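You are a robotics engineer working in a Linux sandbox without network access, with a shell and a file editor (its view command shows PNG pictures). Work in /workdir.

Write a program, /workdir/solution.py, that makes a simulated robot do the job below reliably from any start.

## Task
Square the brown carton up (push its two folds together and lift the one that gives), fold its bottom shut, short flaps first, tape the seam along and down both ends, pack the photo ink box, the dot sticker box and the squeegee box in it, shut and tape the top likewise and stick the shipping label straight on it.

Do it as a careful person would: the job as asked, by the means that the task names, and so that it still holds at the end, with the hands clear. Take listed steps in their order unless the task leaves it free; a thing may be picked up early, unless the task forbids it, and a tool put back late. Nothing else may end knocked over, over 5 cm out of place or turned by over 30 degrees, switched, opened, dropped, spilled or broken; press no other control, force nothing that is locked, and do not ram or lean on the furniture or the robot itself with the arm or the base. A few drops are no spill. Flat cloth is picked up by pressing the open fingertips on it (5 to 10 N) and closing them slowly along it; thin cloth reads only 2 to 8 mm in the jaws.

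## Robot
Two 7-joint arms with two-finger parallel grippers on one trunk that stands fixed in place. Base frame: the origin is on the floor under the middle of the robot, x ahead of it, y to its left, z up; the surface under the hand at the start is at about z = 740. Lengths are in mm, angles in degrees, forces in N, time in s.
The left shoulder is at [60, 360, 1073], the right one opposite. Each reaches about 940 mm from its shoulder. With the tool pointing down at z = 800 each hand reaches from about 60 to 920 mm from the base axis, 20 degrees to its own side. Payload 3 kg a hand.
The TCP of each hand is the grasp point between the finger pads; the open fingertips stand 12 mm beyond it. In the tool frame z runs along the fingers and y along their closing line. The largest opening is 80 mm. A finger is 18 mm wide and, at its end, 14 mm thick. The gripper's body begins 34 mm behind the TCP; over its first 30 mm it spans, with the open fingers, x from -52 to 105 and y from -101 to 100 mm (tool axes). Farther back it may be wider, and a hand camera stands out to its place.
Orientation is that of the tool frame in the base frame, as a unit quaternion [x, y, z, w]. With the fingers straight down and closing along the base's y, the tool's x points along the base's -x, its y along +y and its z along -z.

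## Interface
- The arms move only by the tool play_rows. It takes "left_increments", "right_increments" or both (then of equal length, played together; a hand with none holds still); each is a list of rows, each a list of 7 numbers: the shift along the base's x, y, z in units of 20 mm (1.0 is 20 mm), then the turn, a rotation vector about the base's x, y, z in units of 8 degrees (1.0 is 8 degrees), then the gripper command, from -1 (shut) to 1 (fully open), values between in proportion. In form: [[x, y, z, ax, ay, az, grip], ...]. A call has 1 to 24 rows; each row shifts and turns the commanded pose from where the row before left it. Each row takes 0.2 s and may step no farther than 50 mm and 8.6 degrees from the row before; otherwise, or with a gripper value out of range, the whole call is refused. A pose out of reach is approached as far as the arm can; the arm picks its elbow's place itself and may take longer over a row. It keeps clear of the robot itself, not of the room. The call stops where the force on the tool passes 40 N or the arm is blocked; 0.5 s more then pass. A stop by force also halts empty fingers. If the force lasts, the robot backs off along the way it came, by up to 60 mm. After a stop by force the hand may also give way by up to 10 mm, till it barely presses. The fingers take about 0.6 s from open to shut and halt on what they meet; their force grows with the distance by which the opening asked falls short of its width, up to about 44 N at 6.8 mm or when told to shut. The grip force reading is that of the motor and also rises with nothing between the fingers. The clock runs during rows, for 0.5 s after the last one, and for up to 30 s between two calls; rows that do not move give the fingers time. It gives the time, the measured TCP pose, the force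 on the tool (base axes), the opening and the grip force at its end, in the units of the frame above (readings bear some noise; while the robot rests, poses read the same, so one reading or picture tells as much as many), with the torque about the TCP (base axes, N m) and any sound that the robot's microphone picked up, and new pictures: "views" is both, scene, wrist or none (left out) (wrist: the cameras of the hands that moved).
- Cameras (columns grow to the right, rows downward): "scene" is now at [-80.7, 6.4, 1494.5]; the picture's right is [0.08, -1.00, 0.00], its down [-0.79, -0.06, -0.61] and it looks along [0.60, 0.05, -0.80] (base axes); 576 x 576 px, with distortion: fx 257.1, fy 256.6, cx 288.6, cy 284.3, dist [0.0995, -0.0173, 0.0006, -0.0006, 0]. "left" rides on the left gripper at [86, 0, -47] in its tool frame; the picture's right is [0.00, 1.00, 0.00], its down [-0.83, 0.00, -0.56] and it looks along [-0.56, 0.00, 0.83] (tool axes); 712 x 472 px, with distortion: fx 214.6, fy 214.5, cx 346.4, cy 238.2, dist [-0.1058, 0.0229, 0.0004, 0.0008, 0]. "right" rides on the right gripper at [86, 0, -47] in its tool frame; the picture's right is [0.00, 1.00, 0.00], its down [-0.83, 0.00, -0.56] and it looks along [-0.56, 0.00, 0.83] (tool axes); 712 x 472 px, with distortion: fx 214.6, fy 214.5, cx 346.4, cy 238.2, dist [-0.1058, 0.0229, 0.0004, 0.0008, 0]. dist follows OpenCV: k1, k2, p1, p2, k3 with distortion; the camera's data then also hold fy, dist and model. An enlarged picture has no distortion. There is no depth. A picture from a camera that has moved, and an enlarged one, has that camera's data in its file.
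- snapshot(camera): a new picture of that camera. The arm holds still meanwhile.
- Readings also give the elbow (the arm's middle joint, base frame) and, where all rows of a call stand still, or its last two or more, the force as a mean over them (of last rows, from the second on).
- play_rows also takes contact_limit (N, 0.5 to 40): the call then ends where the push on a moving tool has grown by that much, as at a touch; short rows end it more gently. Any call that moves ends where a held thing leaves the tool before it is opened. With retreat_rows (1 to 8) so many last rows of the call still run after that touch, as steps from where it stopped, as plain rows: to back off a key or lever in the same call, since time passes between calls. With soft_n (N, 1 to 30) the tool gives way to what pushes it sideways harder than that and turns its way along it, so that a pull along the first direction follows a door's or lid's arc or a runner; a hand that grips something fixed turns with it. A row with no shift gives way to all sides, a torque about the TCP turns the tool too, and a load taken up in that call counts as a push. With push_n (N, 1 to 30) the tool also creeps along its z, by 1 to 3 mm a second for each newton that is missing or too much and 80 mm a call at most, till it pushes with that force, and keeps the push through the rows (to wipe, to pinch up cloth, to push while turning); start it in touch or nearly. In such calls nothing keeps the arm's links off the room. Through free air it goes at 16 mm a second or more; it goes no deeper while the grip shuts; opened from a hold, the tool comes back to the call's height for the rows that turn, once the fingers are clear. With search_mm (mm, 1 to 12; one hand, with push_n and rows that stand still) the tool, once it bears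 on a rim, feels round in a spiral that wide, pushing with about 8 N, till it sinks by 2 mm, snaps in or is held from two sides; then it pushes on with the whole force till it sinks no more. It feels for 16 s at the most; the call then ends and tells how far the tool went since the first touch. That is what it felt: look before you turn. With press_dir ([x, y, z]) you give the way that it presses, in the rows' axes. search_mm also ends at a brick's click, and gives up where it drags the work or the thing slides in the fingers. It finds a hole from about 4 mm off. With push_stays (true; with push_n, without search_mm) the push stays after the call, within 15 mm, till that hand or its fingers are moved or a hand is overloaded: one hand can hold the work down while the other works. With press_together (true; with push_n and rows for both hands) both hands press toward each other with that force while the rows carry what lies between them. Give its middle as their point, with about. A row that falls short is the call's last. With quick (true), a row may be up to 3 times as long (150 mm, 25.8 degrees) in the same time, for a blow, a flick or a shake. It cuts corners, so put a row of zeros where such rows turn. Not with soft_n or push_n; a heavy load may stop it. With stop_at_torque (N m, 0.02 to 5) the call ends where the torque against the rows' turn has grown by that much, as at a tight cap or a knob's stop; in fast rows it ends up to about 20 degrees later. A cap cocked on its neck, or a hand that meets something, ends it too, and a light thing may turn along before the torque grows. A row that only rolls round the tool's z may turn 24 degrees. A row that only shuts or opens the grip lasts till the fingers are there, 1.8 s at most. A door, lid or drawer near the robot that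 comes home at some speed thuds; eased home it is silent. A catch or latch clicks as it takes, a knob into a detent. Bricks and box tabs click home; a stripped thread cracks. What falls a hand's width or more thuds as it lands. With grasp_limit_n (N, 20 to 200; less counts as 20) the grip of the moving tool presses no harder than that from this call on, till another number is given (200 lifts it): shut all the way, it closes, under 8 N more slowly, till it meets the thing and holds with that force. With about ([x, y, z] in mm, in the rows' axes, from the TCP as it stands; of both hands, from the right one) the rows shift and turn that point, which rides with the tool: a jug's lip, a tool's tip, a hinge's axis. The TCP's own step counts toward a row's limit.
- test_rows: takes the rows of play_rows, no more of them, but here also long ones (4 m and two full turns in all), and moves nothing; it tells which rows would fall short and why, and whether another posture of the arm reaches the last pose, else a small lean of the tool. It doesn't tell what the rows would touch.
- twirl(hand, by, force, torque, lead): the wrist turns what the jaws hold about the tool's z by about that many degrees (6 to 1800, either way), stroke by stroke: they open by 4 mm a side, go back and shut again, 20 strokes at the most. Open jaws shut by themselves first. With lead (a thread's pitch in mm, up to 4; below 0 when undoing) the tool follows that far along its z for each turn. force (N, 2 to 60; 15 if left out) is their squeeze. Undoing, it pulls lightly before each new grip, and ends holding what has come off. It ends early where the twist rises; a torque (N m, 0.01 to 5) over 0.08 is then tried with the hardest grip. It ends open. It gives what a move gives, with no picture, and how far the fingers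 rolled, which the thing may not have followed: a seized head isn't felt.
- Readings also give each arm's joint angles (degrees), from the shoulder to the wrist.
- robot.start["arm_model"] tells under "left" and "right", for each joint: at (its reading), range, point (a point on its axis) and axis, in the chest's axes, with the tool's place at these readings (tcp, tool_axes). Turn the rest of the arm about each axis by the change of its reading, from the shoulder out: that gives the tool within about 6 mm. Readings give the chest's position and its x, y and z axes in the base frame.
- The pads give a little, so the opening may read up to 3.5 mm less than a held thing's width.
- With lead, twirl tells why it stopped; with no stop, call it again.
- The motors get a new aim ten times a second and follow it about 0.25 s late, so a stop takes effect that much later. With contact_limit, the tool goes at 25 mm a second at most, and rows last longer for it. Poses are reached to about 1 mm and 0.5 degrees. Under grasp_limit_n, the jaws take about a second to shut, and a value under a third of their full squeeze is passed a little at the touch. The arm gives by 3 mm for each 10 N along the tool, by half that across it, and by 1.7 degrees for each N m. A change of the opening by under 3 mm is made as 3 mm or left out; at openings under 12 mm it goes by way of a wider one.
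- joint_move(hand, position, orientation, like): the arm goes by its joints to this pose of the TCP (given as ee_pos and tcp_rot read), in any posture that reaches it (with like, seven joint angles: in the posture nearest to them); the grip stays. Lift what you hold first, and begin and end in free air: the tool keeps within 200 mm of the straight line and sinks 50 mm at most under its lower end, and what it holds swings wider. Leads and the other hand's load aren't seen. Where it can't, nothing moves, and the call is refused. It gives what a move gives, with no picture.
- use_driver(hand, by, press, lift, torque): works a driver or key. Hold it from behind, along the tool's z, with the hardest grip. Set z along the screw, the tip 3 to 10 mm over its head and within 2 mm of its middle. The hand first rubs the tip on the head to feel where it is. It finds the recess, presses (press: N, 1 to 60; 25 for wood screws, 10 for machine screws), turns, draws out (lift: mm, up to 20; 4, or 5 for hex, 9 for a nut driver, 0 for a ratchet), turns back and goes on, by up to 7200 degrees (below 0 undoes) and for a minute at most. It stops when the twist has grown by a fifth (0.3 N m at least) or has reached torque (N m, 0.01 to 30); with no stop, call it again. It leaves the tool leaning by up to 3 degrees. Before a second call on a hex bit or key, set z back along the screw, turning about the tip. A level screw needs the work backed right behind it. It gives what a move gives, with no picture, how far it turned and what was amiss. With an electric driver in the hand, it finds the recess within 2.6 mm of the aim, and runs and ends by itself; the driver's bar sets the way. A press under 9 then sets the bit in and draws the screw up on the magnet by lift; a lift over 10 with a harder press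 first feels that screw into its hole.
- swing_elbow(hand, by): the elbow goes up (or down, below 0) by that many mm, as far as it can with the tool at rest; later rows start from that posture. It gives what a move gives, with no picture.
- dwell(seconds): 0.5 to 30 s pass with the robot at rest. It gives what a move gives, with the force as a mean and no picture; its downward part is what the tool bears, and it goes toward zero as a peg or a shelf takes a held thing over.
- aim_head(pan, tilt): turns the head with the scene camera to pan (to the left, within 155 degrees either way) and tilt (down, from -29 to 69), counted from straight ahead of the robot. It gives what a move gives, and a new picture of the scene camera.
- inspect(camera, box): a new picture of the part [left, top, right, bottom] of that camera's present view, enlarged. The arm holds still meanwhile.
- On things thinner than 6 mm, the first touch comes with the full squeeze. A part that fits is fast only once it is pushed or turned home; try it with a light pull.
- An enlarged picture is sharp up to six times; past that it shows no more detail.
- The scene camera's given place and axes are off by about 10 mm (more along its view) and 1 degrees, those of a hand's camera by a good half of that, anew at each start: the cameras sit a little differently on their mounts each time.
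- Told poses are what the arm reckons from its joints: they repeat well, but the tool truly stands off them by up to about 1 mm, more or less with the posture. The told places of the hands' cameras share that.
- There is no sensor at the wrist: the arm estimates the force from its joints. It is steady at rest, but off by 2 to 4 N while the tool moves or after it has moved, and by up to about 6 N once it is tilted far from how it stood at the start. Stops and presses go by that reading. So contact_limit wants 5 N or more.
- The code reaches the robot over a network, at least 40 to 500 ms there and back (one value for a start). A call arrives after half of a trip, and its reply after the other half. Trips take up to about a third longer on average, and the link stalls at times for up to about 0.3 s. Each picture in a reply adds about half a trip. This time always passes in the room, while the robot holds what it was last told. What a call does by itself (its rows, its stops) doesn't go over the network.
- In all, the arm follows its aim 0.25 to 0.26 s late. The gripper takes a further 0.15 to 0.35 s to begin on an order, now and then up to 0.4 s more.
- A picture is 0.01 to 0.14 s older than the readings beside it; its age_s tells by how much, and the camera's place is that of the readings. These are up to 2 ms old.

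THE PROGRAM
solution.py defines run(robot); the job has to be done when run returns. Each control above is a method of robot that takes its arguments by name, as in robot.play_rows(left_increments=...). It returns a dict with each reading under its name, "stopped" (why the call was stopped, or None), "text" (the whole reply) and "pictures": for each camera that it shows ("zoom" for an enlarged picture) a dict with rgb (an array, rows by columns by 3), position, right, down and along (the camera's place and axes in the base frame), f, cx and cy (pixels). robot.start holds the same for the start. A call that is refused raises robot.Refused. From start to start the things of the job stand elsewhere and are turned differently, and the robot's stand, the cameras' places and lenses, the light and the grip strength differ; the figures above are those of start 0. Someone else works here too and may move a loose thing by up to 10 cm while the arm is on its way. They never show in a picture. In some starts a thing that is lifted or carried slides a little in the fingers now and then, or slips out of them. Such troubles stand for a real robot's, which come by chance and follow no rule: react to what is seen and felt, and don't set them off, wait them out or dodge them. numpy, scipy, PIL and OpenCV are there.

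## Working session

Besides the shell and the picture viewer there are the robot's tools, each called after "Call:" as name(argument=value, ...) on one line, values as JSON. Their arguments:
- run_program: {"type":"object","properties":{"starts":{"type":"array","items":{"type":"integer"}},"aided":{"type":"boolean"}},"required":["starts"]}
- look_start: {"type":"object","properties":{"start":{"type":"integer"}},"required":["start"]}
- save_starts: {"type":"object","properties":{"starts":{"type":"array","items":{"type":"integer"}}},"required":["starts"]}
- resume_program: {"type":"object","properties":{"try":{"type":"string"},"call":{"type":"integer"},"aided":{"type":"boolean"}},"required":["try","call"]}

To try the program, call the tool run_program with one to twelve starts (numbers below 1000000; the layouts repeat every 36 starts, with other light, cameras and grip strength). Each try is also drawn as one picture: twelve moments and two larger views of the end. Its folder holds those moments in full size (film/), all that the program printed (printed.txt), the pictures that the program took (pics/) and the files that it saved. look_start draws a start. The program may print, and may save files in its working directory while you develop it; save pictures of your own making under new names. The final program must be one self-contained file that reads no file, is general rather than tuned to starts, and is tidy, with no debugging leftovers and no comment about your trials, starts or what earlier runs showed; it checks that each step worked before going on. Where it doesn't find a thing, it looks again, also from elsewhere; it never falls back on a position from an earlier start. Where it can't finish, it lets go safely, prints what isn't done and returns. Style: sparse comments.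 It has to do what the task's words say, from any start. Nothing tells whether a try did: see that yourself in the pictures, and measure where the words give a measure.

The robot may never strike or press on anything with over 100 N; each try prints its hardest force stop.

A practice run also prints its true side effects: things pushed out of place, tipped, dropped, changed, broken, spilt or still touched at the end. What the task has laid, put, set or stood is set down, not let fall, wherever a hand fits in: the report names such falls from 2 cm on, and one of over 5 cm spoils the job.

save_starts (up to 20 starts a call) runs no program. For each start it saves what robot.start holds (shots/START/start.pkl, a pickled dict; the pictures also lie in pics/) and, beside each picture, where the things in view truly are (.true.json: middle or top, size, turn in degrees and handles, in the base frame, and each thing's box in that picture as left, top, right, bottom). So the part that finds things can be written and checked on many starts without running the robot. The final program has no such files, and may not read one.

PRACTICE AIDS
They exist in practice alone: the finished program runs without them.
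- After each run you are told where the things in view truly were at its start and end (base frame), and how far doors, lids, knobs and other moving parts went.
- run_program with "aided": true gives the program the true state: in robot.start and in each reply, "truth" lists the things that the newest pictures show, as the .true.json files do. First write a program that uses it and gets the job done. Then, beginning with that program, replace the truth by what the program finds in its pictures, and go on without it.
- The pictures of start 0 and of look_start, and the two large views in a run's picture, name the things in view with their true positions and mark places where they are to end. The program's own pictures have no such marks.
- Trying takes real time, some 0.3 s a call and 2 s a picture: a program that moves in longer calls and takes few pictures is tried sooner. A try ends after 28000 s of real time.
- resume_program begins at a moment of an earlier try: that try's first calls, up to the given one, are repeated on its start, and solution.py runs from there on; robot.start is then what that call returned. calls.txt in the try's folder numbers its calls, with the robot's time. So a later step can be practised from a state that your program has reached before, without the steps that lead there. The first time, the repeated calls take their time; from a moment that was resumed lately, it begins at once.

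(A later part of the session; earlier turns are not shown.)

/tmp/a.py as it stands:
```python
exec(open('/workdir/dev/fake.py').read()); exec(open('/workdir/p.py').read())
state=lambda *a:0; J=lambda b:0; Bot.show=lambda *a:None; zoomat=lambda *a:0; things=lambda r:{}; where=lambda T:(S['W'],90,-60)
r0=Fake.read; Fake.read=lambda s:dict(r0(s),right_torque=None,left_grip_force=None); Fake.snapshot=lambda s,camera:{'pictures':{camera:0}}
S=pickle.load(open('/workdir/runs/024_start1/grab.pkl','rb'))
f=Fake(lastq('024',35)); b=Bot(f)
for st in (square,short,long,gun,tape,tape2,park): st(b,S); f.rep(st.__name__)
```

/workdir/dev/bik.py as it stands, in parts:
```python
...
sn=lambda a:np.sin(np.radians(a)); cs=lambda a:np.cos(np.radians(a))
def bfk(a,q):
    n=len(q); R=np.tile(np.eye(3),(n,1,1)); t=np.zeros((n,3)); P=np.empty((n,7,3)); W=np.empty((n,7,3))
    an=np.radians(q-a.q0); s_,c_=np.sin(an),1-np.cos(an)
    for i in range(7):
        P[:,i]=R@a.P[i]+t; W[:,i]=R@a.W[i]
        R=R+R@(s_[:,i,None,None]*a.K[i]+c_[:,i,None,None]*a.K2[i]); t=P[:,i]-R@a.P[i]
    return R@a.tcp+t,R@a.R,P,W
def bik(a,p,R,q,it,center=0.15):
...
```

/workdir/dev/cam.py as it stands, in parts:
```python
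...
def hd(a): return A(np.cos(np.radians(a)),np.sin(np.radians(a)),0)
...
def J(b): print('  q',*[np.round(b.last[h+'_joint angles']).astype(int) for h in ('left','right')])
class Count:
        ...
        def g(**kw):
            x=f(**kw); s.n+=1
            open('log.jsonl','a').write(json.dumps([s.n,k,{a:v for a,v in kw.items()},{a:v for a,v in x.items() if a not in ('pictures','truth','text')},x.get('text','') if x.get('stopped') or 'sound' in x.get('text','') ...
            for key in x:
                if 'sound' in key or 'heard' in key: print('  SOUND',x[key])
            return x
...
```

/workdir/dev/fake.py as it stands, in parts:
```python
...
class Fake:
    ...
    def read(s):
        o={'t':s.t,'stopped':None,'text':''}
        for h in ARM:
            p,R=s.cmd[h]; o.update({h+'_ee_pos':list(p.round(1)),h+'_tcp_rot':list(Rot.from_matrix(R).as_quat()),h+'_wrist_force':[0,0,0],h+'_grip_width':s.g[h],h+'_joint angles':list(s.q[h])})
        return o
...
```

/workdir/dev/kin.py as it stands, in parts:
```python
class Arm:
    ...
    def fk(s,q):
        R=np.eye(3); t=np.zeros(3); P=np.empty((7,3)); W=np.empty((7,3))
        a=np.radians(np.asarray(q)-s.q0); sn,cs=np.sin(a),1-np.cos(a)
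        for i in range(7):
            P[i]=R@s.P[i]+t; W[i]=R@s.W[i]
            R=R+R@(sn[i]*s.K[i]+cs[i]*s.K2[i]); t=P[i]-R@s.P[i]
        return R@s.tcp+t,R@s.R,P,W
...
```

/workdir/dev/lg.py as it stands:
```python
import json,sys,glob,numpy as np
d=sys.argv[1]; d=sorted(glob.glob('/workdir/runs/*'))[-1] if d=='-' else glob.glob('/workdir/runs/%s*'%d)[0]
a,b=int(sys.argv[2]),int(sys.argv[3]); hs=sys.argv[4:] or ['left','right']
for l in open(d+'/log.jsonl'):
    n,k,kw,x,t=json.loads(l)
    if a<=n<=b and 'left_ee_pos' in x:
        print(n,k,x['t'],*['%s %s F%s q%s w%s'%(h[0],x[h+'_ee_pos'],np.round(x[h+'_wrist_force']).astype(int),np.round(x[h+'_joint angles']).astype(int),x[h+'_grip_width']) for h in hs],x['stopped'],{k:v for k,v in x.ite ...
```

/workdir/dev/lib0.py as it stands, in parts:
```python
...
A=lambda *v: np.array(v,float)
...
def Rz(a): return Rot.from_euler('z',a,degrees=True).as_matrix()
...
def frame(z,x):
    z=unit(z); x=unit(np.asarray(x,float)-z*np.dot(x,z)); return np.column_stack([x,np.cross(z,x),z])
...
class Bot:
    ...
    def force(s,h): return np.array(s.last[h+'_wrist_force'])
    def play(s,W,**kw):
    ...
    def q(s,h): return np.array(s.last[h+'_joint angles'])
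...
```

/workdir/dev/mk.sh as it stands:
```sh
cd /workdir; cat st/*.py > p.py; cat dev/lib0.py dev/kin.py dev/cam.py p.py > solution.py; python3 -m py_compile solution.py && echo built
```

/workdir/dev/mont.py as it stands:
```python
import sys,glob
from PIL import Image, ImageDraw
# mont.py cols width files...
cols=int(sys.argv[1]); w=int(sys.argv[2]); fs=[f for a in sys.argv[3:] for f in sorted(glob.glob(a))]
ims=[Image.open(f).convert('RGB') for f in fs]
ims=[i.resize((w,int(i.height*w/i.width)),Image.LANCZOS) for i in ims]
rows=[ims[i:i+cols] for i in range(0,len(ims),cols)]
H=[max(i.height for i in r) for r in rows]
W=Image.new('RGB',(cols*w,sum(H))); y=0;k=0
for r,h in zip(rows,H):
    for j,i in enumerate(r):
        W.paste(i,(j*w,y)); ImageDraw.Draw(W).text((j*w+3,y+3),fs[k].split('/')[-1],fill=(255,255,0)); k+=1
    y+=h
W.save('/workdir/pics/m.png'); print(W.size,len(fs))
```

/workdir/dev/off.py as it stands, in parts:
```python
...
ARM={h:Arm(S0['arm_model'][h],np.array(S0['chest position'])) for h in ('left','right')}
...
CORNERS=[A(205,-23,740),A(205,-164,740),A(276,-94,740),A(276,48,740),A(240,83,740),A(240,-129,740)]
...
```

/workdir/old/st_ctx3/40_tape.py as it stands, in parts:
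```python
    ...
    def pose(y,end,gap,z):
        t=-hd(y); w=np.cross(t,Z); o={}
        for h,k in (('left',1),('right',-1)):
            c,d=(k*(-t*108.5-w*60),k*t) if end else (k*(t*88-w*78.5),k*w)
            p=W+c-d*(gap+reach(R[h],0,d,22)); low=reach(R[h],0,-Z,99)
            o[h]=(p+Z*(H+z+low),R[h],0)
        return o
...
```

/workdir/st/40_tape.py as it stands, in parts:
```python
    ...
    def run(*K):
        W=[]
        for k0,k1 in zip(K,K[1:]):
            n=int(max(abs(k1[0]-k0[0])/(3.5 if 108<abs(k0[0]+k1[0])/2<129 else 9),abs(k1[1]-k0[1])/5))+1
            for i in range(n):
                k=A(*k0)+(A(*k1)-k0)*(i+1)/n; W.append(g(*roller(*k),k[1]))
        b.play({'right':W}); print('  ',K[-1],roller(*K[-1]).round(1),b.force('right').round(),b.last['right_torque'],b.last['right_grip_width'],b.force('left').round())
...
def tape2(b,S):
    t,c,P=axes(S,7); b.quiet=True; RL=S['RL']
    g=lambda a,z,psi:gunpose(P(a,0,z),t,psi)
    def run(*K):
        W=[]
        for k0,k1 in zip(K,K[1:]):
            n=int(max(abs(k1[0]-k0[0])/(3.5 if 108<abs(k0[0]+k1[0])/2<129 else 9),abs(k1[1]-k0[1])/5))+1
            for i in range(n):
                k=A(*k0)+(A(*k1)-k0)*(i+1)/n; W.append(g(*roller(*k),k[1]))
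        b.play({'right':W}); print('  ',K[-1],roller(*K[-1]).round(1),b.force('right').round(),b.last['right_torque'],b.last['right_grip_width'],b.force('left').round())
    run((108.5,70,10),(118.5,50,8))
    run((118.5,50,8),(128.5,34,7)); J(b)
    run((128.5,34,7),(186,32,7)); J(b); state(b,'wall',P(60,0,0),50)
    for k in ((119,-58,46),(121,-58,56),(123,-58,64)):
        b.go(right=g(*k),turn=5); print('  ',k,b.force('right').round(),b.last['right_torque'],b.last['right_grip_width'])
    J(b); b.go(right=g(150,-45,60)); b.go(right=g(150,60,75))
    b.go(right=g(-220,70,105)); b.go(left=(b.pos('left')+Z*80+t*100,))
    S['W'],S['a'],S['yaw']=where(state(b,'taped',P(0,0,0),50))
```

```bash
cd /workdir; python3 - <<'E'
s=open('st/40_tape.py').read()
s=s.replace("""    run((108.5,70,10),(118.5,50,8))
    run((118.5,50,8),(128.5,34,7)); J(b)
    run((128.5,34,7),(186,32,7))""","""    for K in ([(116,9.3,65),(118,9,60),(119.5,8.3,55)],[(120,7,50),(120,5,45),(119.5,3,41)],[(118,0,37),(116,-3,34),(114.5,-7,32)]):
        b.play({'right':[g(*k) for k in K]}); print('  ',K[-1],b.force('right').round(),b.last['right_torque'],b.last['right_grip_width'])
    run((142,32,7),(190,32,7))""")
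open('st/40_tape.py','w').write(s)
E
sh dev/mk.sh && python3 /tmp/a.py | tail -3
```

```text
built
tape2      t 99 err  1 L(35, 2) R(9, 7) gap(39, 'l6', 'finger', 80.6) [ -5  41  52  94  17  56 -96] [-41  11  17 103  61  56 101]
None
park       t115 err  0 L(57, 2) R(24, 2) gap(309, 'block', 'l4', 110.2) [ -5  41  52  94  17  56 -96] [-44  49  33  72  11  53 -79]
```

Call:
resume_program(try="024_start1", call=35, aided=true)

```text
start 1: the program ran to its end; ended at 156 s after 46 calls; force stops 0; side effects: order back bottom is still touched; order gun is still touched; picture: runs/037_start1/film.png
truly, at the start (base frame, mm): brown carton middle [562.0, -244.0, 742.0], turned -45.0 degrees; photo ink box middle [346.0, -192.0, 761.0], turned -134.0 degrees; brown carton inside top [531.0, -275.0, 818.0], turned -45.0 degrees; dot sticker box middle [436.0, -50.0, 759.0], turned -100.0 degrees; squeegee box middle [716.0, -85.0, 752.0], turned 94.0 degrees; shipping label middle [548.0, 11.0, 815.0], turned -45.0 degrees; label feeder middle [566.0, 29.0, 777.0], turned -45.0 degrees; brown carton back bottom flap middle [605.0, -413.0, 751.0], turned to 0.0 degrees (shut 90.0, open 0.0); brown carton front bottom flap middle [499.0, -307.0, 742.0], turned to 0.0 degrees (shut 90.0, open 0.0); brown carton left bottom flap middle [481.0, -283.0, 748.0], turned to 0.0 degrees (shut 90.0, open 0.0); brown carton left top flap middle [601.0, -163.0, 748.0], turned to 0.0 degrees (shut 90.0, open 0.0); brown carton back wall middle [668.0, -350.0, 751.0], turned to 178.0 degrees (shut 90.0, open 0.0); brown carton front top flap middle [625.0, -181.0, 742.0], turned to 0.0 degrees (shut 90.0, open 0.0); light switch rocker middle [872.0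, 165.0, 1193.0], turned to 7.0 degrees (shut -7.0, open 7.0); brown carton left wall middle [541.0, -223.0, 748.0], turned to 2.0 degrees (shut 90.0, open 0.0); carton leaflet middle [915.0, -40.0, 873.0], turned -45.0 degrees
truly, at the end (base frame, mm): brown carton middle [493.0, -325.0, 866.0], turned -56.0 degrees; photo ink box middle [346.0, -192.0, 761.0], turned -134.0 degrees; brown carton inside top [557.0, -282.0, 911.0], turned -56.0 degrees; squeegee box middle [716.0, -85.0, 752.0], turned 94.0 degrees; shipping label middle [548.0, 11.0, 815.0], turned -45.0 degrees; brown carton back bottom flap middle [592.0, -265.0, 917.0], turned to 90.3 degrees (shut 90.0, open 0.0); brown carton left bottom flap middle [519.0, -228.0, 913.0], turned to 90.0 degrees (shut 90.0, open 0.0); brown carton back wall middle [623.0, -243.0, 866.0], turned to 91.9 degrees (shut 90.0, open 0.0); red tape gun middle [446.0, -120.0, 1035.0], turned -57.0 degrees; brown carton left wall middle [499.0, -195.0, 866.0], turned to 88.1 degrees (shut 90.0, open 0.0); brown carton front bottom flap middle [525.0, -304.0, 917.0], turned to 90.3 degrees (shut 90.0, open 0.0); brown carton right bottom flap middle [597.0, -341.0, 913.0], turned to 90.0 degrees (shut 90.0, open 0.0); brown carton left top flap middle [498.0, -195.0, 781.0], turned to -1.0 degrees (shut 90.0, open 0.0); brown carton right wall middle [618.0, -373.0, 866.0], turned to 88.1 degrees (shut 90.0, open 0.0); brown carton front top flap middle [492.0, -325.0, 778.0], turned to -0.8 degrees (shut 90.0, open 0.0); brown carton right top flap middle [617.0, -373.0, 781.0], turned to -0.0 degrees (shut 90.0, open 0.0)
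truly, parts that move: brown carton back bottom flap turns from 90 (shut) to 0 (open) degrees: 0 at the start, -0.7 to 90.3 on the way, 90.3 at the end; brown carton front bottom flap turns from 90 (shut) to 0 (open) degrees: 0 at the start, -0.1 to 90.3 on the way, 90.3 at the end; brown carton left bottom flap turns from 90 (shut) to 0 (open) degrees: 0 at the start, -2.4 to 128.3 on the way, 90 at the end; brown carton left top flap turns from 90 (shut) to 0 (open) degrees: 0 at the start, -1 to 0 on the way, -1 at the end; brown carton back wall turns from 90 (shut) to 0 (open) degrees: 178 at the start, 49.4 to 178 on the way, 91.9 at the end; brown carton front top flap turns from 90 (shut) to 0 (open) degrees: 0 at the start, -0.8 to 2.2 on the way, -0.8 at the end; light switch rocker turns from -7 (shut) to 7 (open) degrees: 7 at the start, 7 to 7 on the way, 7 at the end; brown carton left wall turns from 90 (shut) to 0 (open) degrees: 2 at the start, 2 to 130.6 on the way, 88.1 at the end
2 rtf-0 rw131
free [493.0, -324.0, 866.0] -60.0 90 kbf0 ktf0 kw92 fbf0 ftf0 lbf-1 ltf-1 lw88 rbf-1 rtf-0 rw88
== square call 42 real 28
  q [ 34  13  17 108  -3  49  82] [-31  13  22 105   3  69 -40]
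t84.0 l [501.3, -183.3, 896.9] F[ 2 -2  2] w80 | r [618.6, -389.8, 895.9] F[-2  5  2] w80 
  q [ 38  34  14 101 -10  36  86] [-29  20  24 120   0  47 -36]
t86.0 l [487.9, -160.3, 1027.1] F[ 0  3 -2] w80 | r [632.7, -414.3, 1027.9] F[0 0 0] w80 
short [493.0, -322.0, 866.0] -60.0 90 kbf0 kw92 fbf0 ftf0 lbf66 ltf-1 lw88 rbf66 rtf-0 rw88
== short call 47 real 40
  q [  6  60  52  56   2  74 -88] [-26 -15  32 138  12  51 -32]
t96.3 l [562.2, -199.9, 935.7] F[-2  0  6] w0 
t98.2 l [563.7, -199.2, 933.5] F[-1  5 11] w0 | r [530.1, -308.2, 1029.2] F[-1  0  0] w80 
t104.4 r [549.9, -350.0, 934.7] F[6 1 8] w0 
  q [  4  59  52  79   3  53 -90] [-11  -1  16 149  50  14 -73]
near [493.0, -323.0, 866.0] -60.0 90 kbf90 kw93 fbf87 ftf2 lbf90 ltf-1 lw87 rbf90 rtf-0 rw87
t109.5 l [539.6, -234.0, 933.3] F[-4  1 11] w69 
t111.6 r [546.0, -432.5, 1081.3] F[ 0 -1  0] w0 
held [493.0, -325.0, 866.0] -56.0 90 kbf90 ktf3 kw92 fbf90 ftf-1 lbf90 ltf-1 lw88 rbf90 rw88
== long call 60 real 75
t121.0 r [854.7, -528.4, 765.0] F[0 1 4] w22 
  q [  8  60  52  78   3  51 -88] [-32  38  10  70  30  65 -86]
  q [  8  60  52  78   3  51 -88] [-24  18   0 106  69  58  92]
== gun call 67 real 115
  SOUND rip
   (-176, 110, 4.5, 0) [-113.1  -43. ] [ 2. -3. -4.] [-0.78, -0.73, -0.2] 22.1 [-1.  1. 11.]
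  SOUND rip
   (-128.5, 108, 4.5) [-111.6    5.5] [ 1. -3. -4.] [-0.72, -0.47, -0.11] 22.4 [-1.  1. 11.]
  SOUND rip, rip
   (-40, 80, 11) [-36.6  10.1] [ 2. -0.  9.] [-0.56, -0.64, -0.15] 24.5 [-1. -0. 11.]
  q [  8  63  50  69   2  58 -90] [ -8 -20  15 144  89  20  70]
  SOUND rip, rip, rip
   (108.5, 70, 10) [114.2   9.4] [-1.  1.  7.] [-0.31, -0.54, -0.19] 24.1 [-6.  5. 16.]
top [493.0, -325.0, 866.0] -56.0 90 kbf90 ktf3 kw92 fbf90 ftf-1 lbf90 ltf-1 lw88 rbf90 rw88
== tape call 76 real 146
  SOUND rip
   (119.5, 8.3, 55) [-0.  0.  4.] [-0.3, -0.53, 0.28] 23.1
   (119.5, 3, 41) [-1.  2.  3.] [-0.3, -0.46, -0.19] 23.1
   (114.5, -7, 32) [ 1. -1.  5.] [-0.98, -0.92, 0.34] 23.5
  REACH right row 1 (row 1: the arm would meet the robot's body; short by 9.0 mm and 0.0 degrees)
ABORT reach ["run((142,32,7),(190,32,7)); J(b); state(b,'wall',P(60,0,0),50)"]
  q [  8  63  50  69   2  58 -90] [-33 -68  91 140 164  -7  29]
abort [493.0, -325.0, 866.0] -56.0 90 kbf90 ktf3 kw92 fbf90 lbf90 ltf-1 lw88 rbf90 rw88
```

View /workdir/runs/037_start1/film.png

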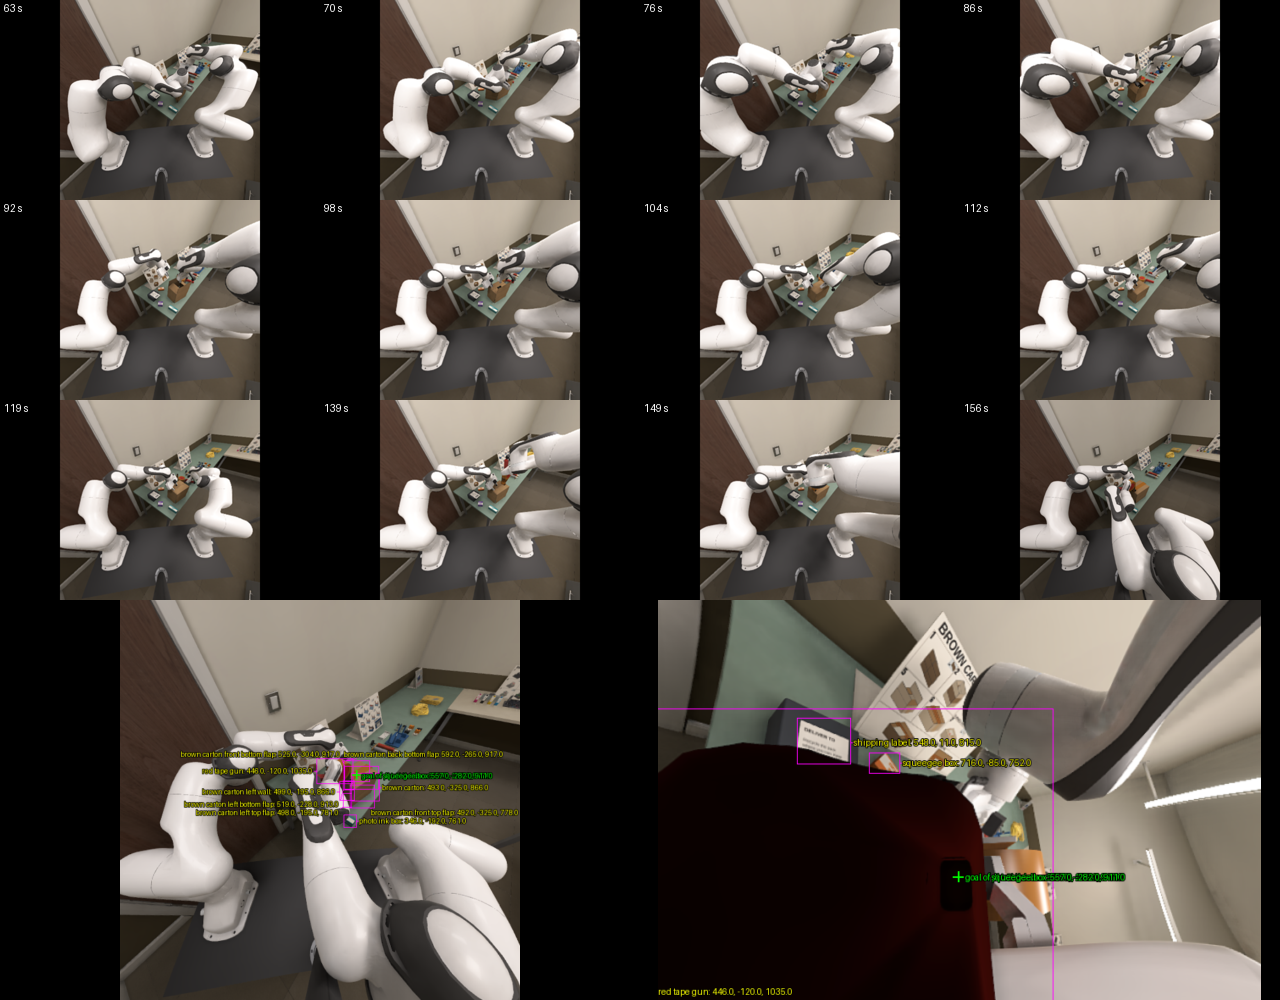

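```bash
cd /workdir; python3 dev/lg.py 037 66 82 right; tail -3 runs/037_start1/log.jsonl | python3 -c "
import sys,json
for l in sys.stdin:
    x=json.loads(l); print(x[0],x[3].get('right_elbow'))"
```

```text
66 play_rows 129.4 r [724.8, -525.5, 1066.8] F[-2  2 -4] q[-25  19   1 104  67  58  79] w21.8 None {}
67 play_rows 130.8 r [719.8, -519.6, 1067.4] F[-1  1 -4] q[-24  18   0 106  69  58  92] w21.8 None {}
68 play_rows 132.2 r [688.7, -474.0, 1039.0] F[ 0  1 -4] q[-22  13   2 117  74  54  86] w21.8 None {}
69 play_rows 133.4 r [678.0, -457.6, 1045.1] F[ 2 -3 -4] q[-21   9   3 120  75  51  85] w22.1 None {'heard': 'rip'}
70 play_rows 135.4 r [673.1, -451.0, 1096.3] F[ 1 -3 -4] q[-21   4   3 120  72  51  91] w22.4 None {'heard': 'rip'}
71 play_rows 139.2 r [579.7, -313.1, 1128.9] F[2 0 9] q[ -8 -20  16 144  89  20  70] w24.5 None {'heard': 'rip, rip'}
72 play_rows 140.6 r [579.9, -313.1, 1129.0] F[ 2  0 10] q[ -8 -20  15 144  89  20  70] w24.5 None {}
73 play_rows 142.5 r [579.9, -313.1, 1129.0] F[2 0 9] q[ -8 -20  15 144  89  20  70] w24.5 None {}
74 play_rows 144.5 r [579.6, -312.8, 1129.0] F[2 0 9] q[ -8 -20  15 144  89  20  70] w24.5 None {}
75 play_rows 148.8 r [475.6, -159.8, 1122.4] F[-1  1  7] q[ -2 -30  41 148 116  -2  64] w24.1 None {'heard': 'rip, rip, rip'}
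77 play_rows 150.7 r [446.6, -114.7, 1104.1] F[0 0 4] q[-22 -44  70 147 131  -2  56] w23.1 None {'heard': 'rip'}
78 play_rows 152.1 r [424.2, -82.0, 1073.8] F[-1  2  3] q[-29 -59  86 145 137  -4  57] w23.1 None {}
79 play_rows 154.2 r [414.8, -68.3, 1043.2] F[ 1 -1  5] q[-33 -68  91 140 164  -7  29] w23.5 None {}
80 play_rows 155.2 r [414.8, -68.1, 1043.0] F[ 1 -1  4] q[-33 -68  91 140 164  -7  29] w23.5 None {'right hand out of reach, approached as far as the arm can': "row 1 (row 1: the arm would meet the robot's body; short by 9.0 mm and 0.0 degrees)"}
79 [-143.0, -131.8, 1189.1]
80 [-143.0, -131.8, 1189.1]
81 None
```

```bash
cd /workdir; cat > /tmp/s5.py <<'E'
exec(open('/workdir/dev/bik.py').read())
segs=[]
for run in ['024','029','031','032','033','036','037']:
    L=[json.loads(l) for l in open(glob.glob('/workdir/runs/%s*/log.jsonl'%run)[0])]
    prev=None
    for n,k,kw,x,t in L:
        if 'left_ee_pos' not in x: continue
        if prev and k=='play_rows' and not x['stopped'] and not any('reach' in kk for kk in x):
            for h in ('left','right'):
                if h+'_increments' in kw:
                    q0,q1=np.array(prev[h+'_joint angles']),np.array(x[h+'_joint angles'])
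                    if abs(q1-q0).max()>12: segs.append((run,n,h,q0,q1,np.array(kw[h+'_increments'])))
        prev=x
print(len(segs))
def sim(h,q,rows,w=np.ones(7),k=0,home=None):
    a=ARM[h]; p,R=a.fk(q)[:2]; q=q.copy()
    for r in rows:
        p=p+r[:3]*20; R=Rot.from_rotvec(np.radians(r[3:6]*8)).as_matrix()@R
        for it in range(3):
            p1,R1,P,W=a.fk(q); e=np.r_[(p-p1)/1000,Rot.from_matrix(R@R1.T).as_rotvec()]; J=np.vstack([np.cross(W,p1-P).T/1000,W.T])
            Ji=(J*w).T@np.linalg.inv((J*w)@J.T+1e-6*np.eye(6)); dq=Ji@e
            if it==0 and k: nn=k*np.radians(home-q); dq+=nn-Ji@(J@nn)
            q+=np.degrees(dq)
    return q
if __name__=='__main__':
  for s in segs[::3]:
    run,n,h,q0,q1,rows=s; q=sim(h,q0,rows)
    print(run,n,h[0],len(rows),q0.round().astype(int),q1.round().astype(int),(q1-q).round().astype(int))
  print(ARM['right'].lim,ARM['left'].lim)
E
python3 /tmp/s5.py
```

```text
120
024 30 l 24 [ 20 -29   2 154   7  46 -28] [ 45  34  17  86 -26  36  30] [ 1  0 -1  0  1  0  0]
024 36 r 14 [ -31   46   35   71   -5   90 -134] [ -41   23   38  108   14   63 -116] [0 0 0 0 1 0 0]
024 43 l 13 [ 16  26  42 106 -12  30 -14] [ 25  19  24 101  -4  52  64] [ 1  0 -1  0  0  0  0]
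024 45 r 11 [-36  11  23 120   6  55 -32] [-36  16  28 128   3  42 -26] [-3  0  4  0 -1  0  2]
029 37 l 8 [ 11  38  47 102 -15  30 -32] [ 19  45  43  87 -17  36 -31] [0 0 0 0 0 1 0]
029 43 r 13 [ -45   12   36  112   22   65 -110] [-44  -3  27 124  12  62 -24] [ 2  0 -2  0  0  0  0]
029 46 l 6 [ 27  43  25  87 -13  45  53] [22 30 27 88 -8 57 50] [ 0  0 -1  0  0  0  0]
029 48 r 24 [-45  -3  32 128  13  58 -22] [ -29    3   36  120   -1   62 -173] [ 5  0 -5  0  0  0  0]
029 54 r 4 [ -36    4   41  121   -2   60 -173] [ -36   16   37  108  -11   59 -174] [ 1  0 -1  0  0  0  0]
029 61 r 5 [ -38   11   36  129  -10   42 -175] [ -39   -2   36  120    2   62 -184] [ 2  0 -2  0  0  0  0]
029 67 r 9 [-28  71  20  58  14  44 -83] [-40  39  22  70  16  66 -79] [0 0 0 0 0 0 0]
031 51 r 5 [ -32   17   38  126  -14   45 -164] [ -35    3   41  121   -2   60 -173] [ 1  0 -1  0  0  0  0]
031 57 l 8 [ 47  30   6 102 -87  26 107] [  9  44  44  97 -41  24   6] [ 0  0  0  0 -1  0  1]
031 62 r 6 [-35  48  22  71  14  55 -78] [-30  66  21  62  13  44 -81] [0 0 0 0 0 0 0]
031 68 r 3 [-134   67   95  146 -102   14 -130] [-129   71   94  149 -120   21 -113] [0 0 0 0 0 0 0]
032 77 l 3 [ 10  46  42  97 -42  22   6] [ -3  39  50 107 -38  22   2] [ 0  1  0  0 -2  0  1]
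032 82 r 10 [ -98   17  134  140  -96   64 -104] [ -93  -10  137  125  -81   65 -111] [-1  0  1  0  0  0  0]
032 92 r 12 [-104   24  128  146 -110   42  -70] [-98  16 131 137 -97  44 -74] [ 0  0  0  0  0  0 -1]
033 93 r 5 [-103   25  127  146 -109   43  -72] [-103   33  136  138  -92   51  -92] [0 0 0 0 0 0 0]
036 68 r 3 [-134   67   95  146 -102   14 -130] [-129   71   94  149 -119   21 -114] [0 0 0 0 0 0 0]
036 73 l 7 [ -3  39  51 107 -39  22   2] [-65  28  99 139 -29  22 -12] [ 0  1  0  0 -3  1  2]
036 77 r 11 [-101   46  130  143 -100   50  -87] [-134   80  108  143  -85   33 -146] [ 0 -1  0  0 -1 -1  1]
036 83 r 7 [-48  88  62  57 -44  50 -60] [-62  67  69  71 -36  61 -57] [ 1 -2 -3  0  3 -1 -1]
036 87 l 16 [ 26  31  27 114 -54  12  42] [ 14  51  36  86 -43  24  14] [0 0 0 0 0 0 0]
036 91 r 7 [-107   57  102  143  -52   73 -108] [ -58   57   77   98  -50   78 -110] [0 1 0 0 0 1 0]
036 97 l 6 [  6  42  42  97 -42  25  14] [-34  13  78 131 -22  18   6] [ 0  0  0  0 -1  0  1]
036 101 r 13 [ -94   50   98  112  -43   86 -123] [-58  67  65  69 -33  59 -57] [ 0  0  0 -1  0  0  0]
036 106 r 19 [-65  59  70  70 -29  68 -59] [-127   66   92  142  -90   12 -144] [ 0  1  0  0 -1  1  0]
036 112 l 3 [ 11  44  42  99 -42  21   8] [ -3  37  51 110 -39  21   4] [ 0  1  0  0 -2  0  1]
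036 116 r 3 [ -98   45  118  149 -118   43  -77] [-102   49  129  145 -101   46  -92] [0 0 0 0 0 0 0]
036 120 r 8 [-66  62  74  70 -33  69 -57] [-50  83  62  61 -42  50 -59] [-1  1  1  0  0  0  0]
036 125 r 8 [-62  67  69  71 -36  61 -56] [-102   58   87  126  -43   64  -79] [ 0  2  1  0 -2  1  1]
037 43 l 13 [ 30  22  30 106 -18  28   8] [ 34  13  17 108  -3  49  82] [0 0 0 0 0 0 0]
037 45 r 11 [-32  18  24 111   1  59 -39] [-29  20  24 120   0  47 -36] [1 0 0 0 1 0 0]
037 48 l 21 [ 36  19  16 103  -5  48  83] [  6  60  52  56   2  74 -88] [-1  1  2  0 -1  0  1]
037 50 l 10 [  4  60  52  65   2  67 -90] [  4  59  52  79   3  53 -90] [0 0 0 0 0 0 0]
037 54 r 11 [-15 -20  13 158  43  26 -69] [-11  -1  16 149  50  14 -73] [ 1 -1 -1  0  0  0  0]
037 62 r 6 [-26  47   8  70  33  56 -88] [-23  66  10  60  33  46 -91] [ 0  0  1  0 -1  0  0]
037 67 r 3 [-25  19   1 104  67  58  79] [-24  18   0 106  69  58  92] [0 0 0 0 0 0 0]
037 77 r 3 [ -2 -30  41 148 116  -2  64] [-22 -44  70 147 131  -2  56] [-1  0  1  0  0  0  1]
[[-164.  164.]
 [ -99.   99.]
 [-164.  164.]
 [   6.  174.]
 [-164.  164.]
 [ -33.  179.]
 [-209.  119.]] [[-164.  164.]
 [ -99.   99.]
 [-164.  164.]
 [   6.  174.]
 [-164.  164.]
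 [ -33.  179.]
 [-209.  119.]]
```

```bash
cd /workdir
cat >> dev/bik.py <<'E'
def step(a,p,R,q,it):
    for k in range(it+1):
        p1,R1,P,W=bfk(a,q)
        e=np.concatenate([(p-p1)/1000,Rot.from_matrix(R@R1.transpose(0,2,1)).as_rotvec()],1)
        if k==it: break
        Jt=np.concatenate([np.cross(W,p1[:,None]-P)/1000,W],2)
        dq=(Jt@np.linalg.solve(Jt.transpose(0,2,1)@Jt+1e-5*np.eye(6),e[...,None]))[...,0]
        q=q+np.degrees(dq*np.minimum(1,0.4/(abs(dq).max(1,keepdims=True)+1e-9)))
    return q,1000*np.linalg.norm(e[:,:3],axis=1)+300*np.linalg.norm(e[:,3:],axis=1),P
def starts(h,pose,n=150,rng=np.random.default_rng(0)):
    a=ARM[h]; q=a.lim[:,0]+(a.lim[:,1]-a.lim[:,0])*rng.uniform(0.1,0.9,(n,7))
    q,e,P=bik(a,pose[0][None],pose[1][None],q,30,0); q=q[e<2]; keep=[]
    for x in q:
        if all(abs(x-y).max()>9 for y in keep): keep.append(x)
    return np.array(keep).reshape(-1,7)
def follow(h,path,q):
    a=ARM[h]; Q=[q]; p,R=path[0]; mg=np.minimum(q-a.lim[:,0],a.lim[:,1]-q); err=np.zeros(len(q)); el=np.full(len(q),2e3); pole=el.copy()
    for p1,R1 in path[1:]:
        rv=Rot.from_matrix(R1@R.T).as_rotvec(); n=int(max(np.linalg.norm(p1-p)/30,np.linalg.norm(rv)/0.12))+1
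        for k in range(1,n+1):
            q,e,P=step(a,(p+(p1-p)*k/n)[None],(Rot.from_rotvec(rv*k/n).as_matrix()@R)[None],q,2)
            err=np.maximum(err,e); mg=np.minimum(mg,np.minimum(q-a.lim[:,0],a.lim[:,1]-q)); el=np.minimum(el,P[:,3,2]); pole=np.minimum(pole,np.linalg.norm(P[:,3,:2]-A(-110,0),axis=1))
        p,R=p1,R1; Q.append(q)
    return np.array(Q),mg,err,el,pole
def plan(h,path):
    q=starts(h,path[0])
    if not len(q): return []
    Q,mg,err,el,pole=follow(h,path,q)
    sc=np.minimum(np.minimum(mg.min(1),30),np.minimum((el-950)/5,(pole-170)/3))-(err>5)*100
    return [(sc[j],mg[j].argmin()+1,el[j],pole[j],Q[:,j]) for j in np.argsort(-sc)]
def gunpose(P,s,psi,gx=45,lam=35):
    x=-cs(psi)*s-sn(psi)*Z; y=-sn(psi)*s+cs(psi)*Z; z=np.cross(x,y)
    return P-(235-gx)*x+33*y-4*z, frame(-z*cs(lam)+x*sn(lam),-x)
E
cat > /tmp/s6.py <<'E'
exec(open('/workdir/dev/bik.py').read())
K=[(-135,-46,110),(-112,5,108),(-105,9,80),(-40,10,80),(110,9,70),(118,0,36),(114,-55,32),(124,-58,64)]
for H in (180,108):
  for ty in (110,120,130):
    for lam in (20,35,50):
        o=[]
        for C in CORNERS[:5]:
            W=C+U*340+V*165; t=hd(ty)
            r=plan('right',[gunpose(W+t*a+Z*(H+z),t,psi,45,lam) for a,z,psi in K])
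            o.append('%3d(%d) e%4d p%3d q5=%4d'%(*r[0][:4],r[0][4][0][4]) if r else '--')
            if ty==120 and lam==35 and H==180 and C is CORNERS[1]:
                for x in r[:1]: print(x[4].round())
        print(H,ty,lam,' | '.join(o),flush=True)
E
time python3 /tmp/s6.py
```

```text
180 110 20  18(5) e1187 p224 q5=-144 |  13(6) e1228 p378 q5=-128 |  16(5) e1208 p242 q5=-142 |  11(2) e1091 p521 q5=-134 |  15(5) e1172 p462 q5=-148
180 110 35  30(4) e1234 p262 q5= -82 |  19(2) e1141 p364 q5= -65 |  28(2) e1180 p273 q5= -66 |  30(6) e1261 p447 q5= -83 |  30(2) e1236 p431 q5=-104
180 110 50  27(4) e1237 p253 q5= -57 |  24(2) e1170 p346 q5= -55 |  30(7) e1212 p264 q5= -49 |  30(2) e1207 p433 q5= -67 |  27(2) e1185 p414 q5= -79
180 120 20  10(5) e1213 p310 q5=-152 |   6(2) e1068 p563 q5= -64 |  10(2) e1088 p557 q5= -71 |  18(5) e1204 p462 q5=-141 |   1(2) e1038 p540 q5=-122
[[  84.  -82.  -91.  121.  -54.   33. -192.]
 [  82.  -78.  -85.  125.  -53.   33. -187.]
 [  75.  -53.  -81.  138.  -80.   14. -167.]
 [  72.  -47.  -75.  143.  -88.   11. -151.]
 [  72.  -42.  -50.  152. -106.   28. -116.]
 [  80.  -22.  -30.  154. -110.   57. -109.]
 [  82.   -9.  -31.  154. -114.   59.  -98.]
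 [  73.  -29.  -46.  154. -123.   30.  -94.]]
180 120 35  26(2) e1171 p295 q5= -67 |  16(2) e1125 p408 q5= -53 |  17(2) e1129 p305 q5= -59 |  29(2) e1180 p449 q5= -68 |  30(6) e1227 p415 q5= -70
180 120 50  23(7) e1247 p305 q5= -38 |  18(7) e1149 p391 q5= -51 |  22(7) e1162 p290 q5= -51 |  20(7) e1268 p418 q5= -27 |  30(2) e1228 p411 q5= -53
180 130 20   7(2) e1071 p545 q5= -74 |   1(2) e1040 p650 q5= -55 |   4(2) e1059 p613 q5= -56 |   5(6) e1190 p419 q5=-151 |  16(2) e1116 p516 q5= -86
180 130 35  20(2) e1142 p350 q5= -55 |   8(4) e1089 p502 q5= -52 |  11(7) e1102 p401 q5= -52 |  22(2) e1149 p396 q5= -54 |  18(2) e1132 p436 q5= -69
180 130 50  21(7) e1171 p330 q5= -49 |  11(7) e1109 p475 q5= -54 |  14(7) e1118 p366 q5= -55 |  22(7) e1172 p423 q5= -48 |  24(2) e1165 p418 q5= -56
108 110 20  11(2) e1080 p540 q5=-145 |   7(5) e1157 p478 q5=-148 |   5(5) e1068 p622 q5=-114 |   8(2) e1067 p534 q5=-147 |   6(2) e1055 p512 q5=-153
108 110 35  30(4) e1211 p455 q5=-105 |   4(3) e1248 p333 q5=-150 |   8(5) e1235 p415 q5=-155 |  27(2) e1161 p478 q5=-109 |  29(2) e1178 p449 q5=-121
108 110 50  30(4) e1276 p269 q5= -43 |  24(2) e1159 p292 q5= -58 |  24(2) e1158 p479 q5= -62 |  30(2) e1217 p429 q5= -60 |  30(6) e1217 p385 q5= -32
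108 120 20  10(5) e1141 p512 q5=-143 |   1(5) e1167 p495 q5=-146 |   6(5) e1155 p542 q5=-144 |  13(5) e1121 p534 q5=-136 |   8(5) e1135 p485 q5=-155
108 120 35   9(6) e1249 p264 q5=-148 |  10(2) e1080 p313 q5= -62 |   9(2) e1079 p530 q5= -68 |  13(2) e1095 p504 q5= -88 |  16(6) e1250 p419 q5=-141
108 120 50  24(7) e1200 p242 q5= -52 |  16(7) e1128 p322 q5= -55 |  17(7) e1163 p242 q5= -47 |  30(7) e1202 p434 q5= -49 |  30(2) e1197 p420 q5= -61
108 130 20   3(5) e1157 p459 q5=-151 | -26(2) e 901 p 89 q5= 162 | -26(2) e 873 p 90 q5= 160 |   0(5) e1049 p596 q5= -78 |   3(5) e1071 p576 q5= -94
108 130 35   9(2) e1078 p481 q5= -68 |   2(2) e1043 p586 q5= -59 |   6(7) e1086 p488 q5= -51 |  16(2) e1110 p472 q5= -60 |  12(2) e1092 p484 q5= -76
108 130 50  15(7) e1175 p280 q5= -46 |   6(7) e1113 p383 q5= -51 |   8(2) e1082 p513 q5= -60 |  20(7) e1147 p447 q5= -50 |  23(7) e1185 p420 q5= -46
real	0m10.391s
user	0m10.452s
sys	0m0.072s
```

```bash
cd /workdir; cat > /tmp/s6.py <<'E'
exec(open('/workdir/dev/bik.py').read())
K=[(-135,-46,108),(-112,5,108),(-105,9,80),(-40,10,80),(110,9,70),(118,0,38),(114,-52,36),(124,-55,64)]
lam=30
for H in (108,):
  for flip in (0,180):
   for u,v in ((340,165),(340,230),(400,165)):
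    for ty in (100,110,120,130):
        o=[]
        for C in CORNERS[:5]:
            W=C+U*u+V*v; t=hd(ty)
            r=plan('right',[(lambda p,R:(p,R@Rz(flip)))(*gunpose(W+t*a+Z*(H+z),t,psi,40,lam)) for a,z,psi in K])
            o.append('%3d(%d) e%4d p%3d q5=%4d'%(*r[0][:4],r[0][4][0][4]) if r else '--')
        print(flip,u,v,ty,' | '.join(o),flush=True)
E
time python3 /tmp/s6.py; python3 dev/mont.py 3 450 "runs/037_start1/pics/*zoom.png"
```

```text
0 340 165 100  23(2) e1156 p483 q5=-138 |  24(4) e1236 p250 q5=-130 |  14(5) e1242 p469 q5=-149 |  15(5) e1206 p463 q5=-148 |  19(5) e1161 p457 q5=-144
0 340 165 110  30(4) e1200 p465 q5=-128 |  10(6) e1241 p332 q5=-147 |  15(2) e1104 p562 q5= -93 |  22(2) e1147 p501 q5=-125 |  19(5) e1227 p449 q5=-144
0 340 165 120  12(5) e1238 p262 q5=-151 |  12(2) e1095 p483 q5= -61 |  14(2) e1106 p516 q5= -65 |  12(6) e1244 p485 q5=-112 |  24(6) e1234 p447 q5=-138
0 340 165 130  13(2) e1101 p483 q5= -67 |   3(2) e1048 p635 q5= -58 |   6(7) e1079 p566 q5= -54 |  15(2) e1110 p495 q5= -65 |  18(2) e1120 p493 q5= -78
0 340 230 100  21(5) e1184 p480 q5=-142 |  28(2) e1178 p520 q5=-121 |  17(5) e1240 p497 q5=-146 |  23(5) e1143 p453 q5=-140 |  16(5) e1141 p417 q5=-147
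0 340 230 110  29(2) e1182 p488 q5=-128 |  26(2) e1164 p494 q5= -80 |  16(6) e1227 p479 q5=-146 |  30(5) e1201 p465 q5=-130 |  24(5) e1192 p442 q5=-139
0 340 230 120  27(2) e1166 p496 q5= -89 |  11(2) e1087 p544 q5= -68 |  13(2) e1101 p535 q5= -69 |  28(2) e1163 p480 q5= -83 |  30(6) e1202 p461 q5=-109
0 340 230 130  11(2) e1091 p524 q5= -71 |   3(2) e1050 p621 q5= -61 |   7(7) e1078 p554 q5= -54 |  12(2) e1095 p499 q5= -66 |  13(2) e1094 p503 q5= -80
0 400 165 100  20(5) e1226 p475 q5=-143 |  15(6) e1241 p296 q5=-142 |  21(6) e1235 p511 q5=-141 |   9(5) e1222 p473 q5=-154 |  23(2) e1157 p488 q5=-139
0 400 165 110  14(2) e1102 p551 q5=-104 |  13(2) e1098 p536 q5= -68 |   6(2) e1063 p603 q5= -85 |  30(6) e1203 p506 q5=-112 |  30(5) e1215 p478 q5=-133
0 400 165 120  17(2) e1120 p506 q5= -73 |   7(2) e1069 p594 q5= -58 |   8(2) e1075 p579 q5= -61 |  12(2) e1094 p544 q5= -81 |  21(2) e1133 p515 q5= -90
0 400 165 130   8(2) e1074 p555 q5= -62 | -22(5) e1160 p108 q5=  59 |   1(7) e1049 p647 q5= -55 |   4(2) e1055 p578 q5= -68 |   1(2) e1038 p579 q5= -81
180 340 165 100   9(7) e1230 p198 q5=-148 |  13(7) e1199 p476 q5=-110 |  23(2) e1149 p538 q5=-122 |  21(2) e1146 p486 q5=-139 |  17(2) e1124 p466 q5=-143
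180 340 165 110  24(2) e1154 p492 q5=-121 |  17(7) e1127 p465 q5= -76 |  20(2) e1129 p545 q5= -90 |  23(2) e1153 p499 q5=-125 |  23(2) e1152 p474 q5=-133
180 340 165 120  19(2) e1124 p508 q5= -90 |   5(2) e1058 p579 q5= -69 |   7(2) e1068 p580 q5= -75 |  19(2) e1122 p519 q5= -95 |  30(2) e1181 p479 q5=-112
180 340 165 130   2(2) e1041 p577 q5= -80 |   4(4) e1075 p591 q5= -51 |   8(2) e1075 p571 q5= -55 |  13(2) e1097 p513 q5= -69 |  15(2) e1106 p505 q5= -81
180 340 230 100  20(5) e1193 p477 q5=-143 |  25(2) e1161 p528 q5=-119 |  29(2) e1180 p523 q5=-128 |  17(7) e1148 p448 q5=-142 |  15(7) e1134 p423 q5=-144
180 340 230 110  19(2) e1127 p511 q5=-123 |  14(2) e1102 p559 q5= -90 |  15(6) e1230 p490 q5=-137 |  14(2) e1105 p497 q5=-123 |  20(2) e1139 p464 q5=-132
180 340 230 120  17(2) e1116 p524 q5= -95 |   1(2) e1036 p614 q5= -79 |   1(2) e1038 p603 q5= -83 |  29(6) e1174 p472 q5= -79 |  28(2) e1165 p474 q5=-107
180 340 230 130   4(2) e1052 p567 q5= -80 |   5(2) e1058 p607 q5= -59 |   9(1) e1081 p550 q5= -53 |  15(2) e1109 p475 q5= -60 |  20(2) e1129 p468 q5= -69
180 400 165 100  24(7) e1190 p498 q5=-134 |  11(2) e1087 p588 q5= -95 |  22(6) e1231 p528 q5=-123 |  24(2) e1157 p510 q5=-133 |  22(2) e1149 p490 q5=-139
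180 400 165 110   1(2) e1031 p586 q5=-108 |   8(2) e1071 p587 q5= -74 |  14(2) e1102 p566 q5= -77 |   5(7) e1234 p466 q5=-147 |  25(7) e1220 p476 q5=-135
180 400 165 120  13(2) e1095 p542 q5= -78 |   9(2) e1080 p567 q5= -55 |  10(2) e1085 p560 q5= -58 |   1(2) e1037 p583 q5= -92 |   8(6) e1233 p498 q5=-107
180 400 165 130   9(2) e1078 p546 q5= -61 |   0(5) e1067 p647 q5= -47 |   4(2) e1060 p627 q5= -52 |   3(2) e1052 p582 q5= -69 |   1(2) e1038 p579 q5= -81
(1350, 1350) 8
real	0m14.329s
user	0m13.622s
sys	0m0.120s
```

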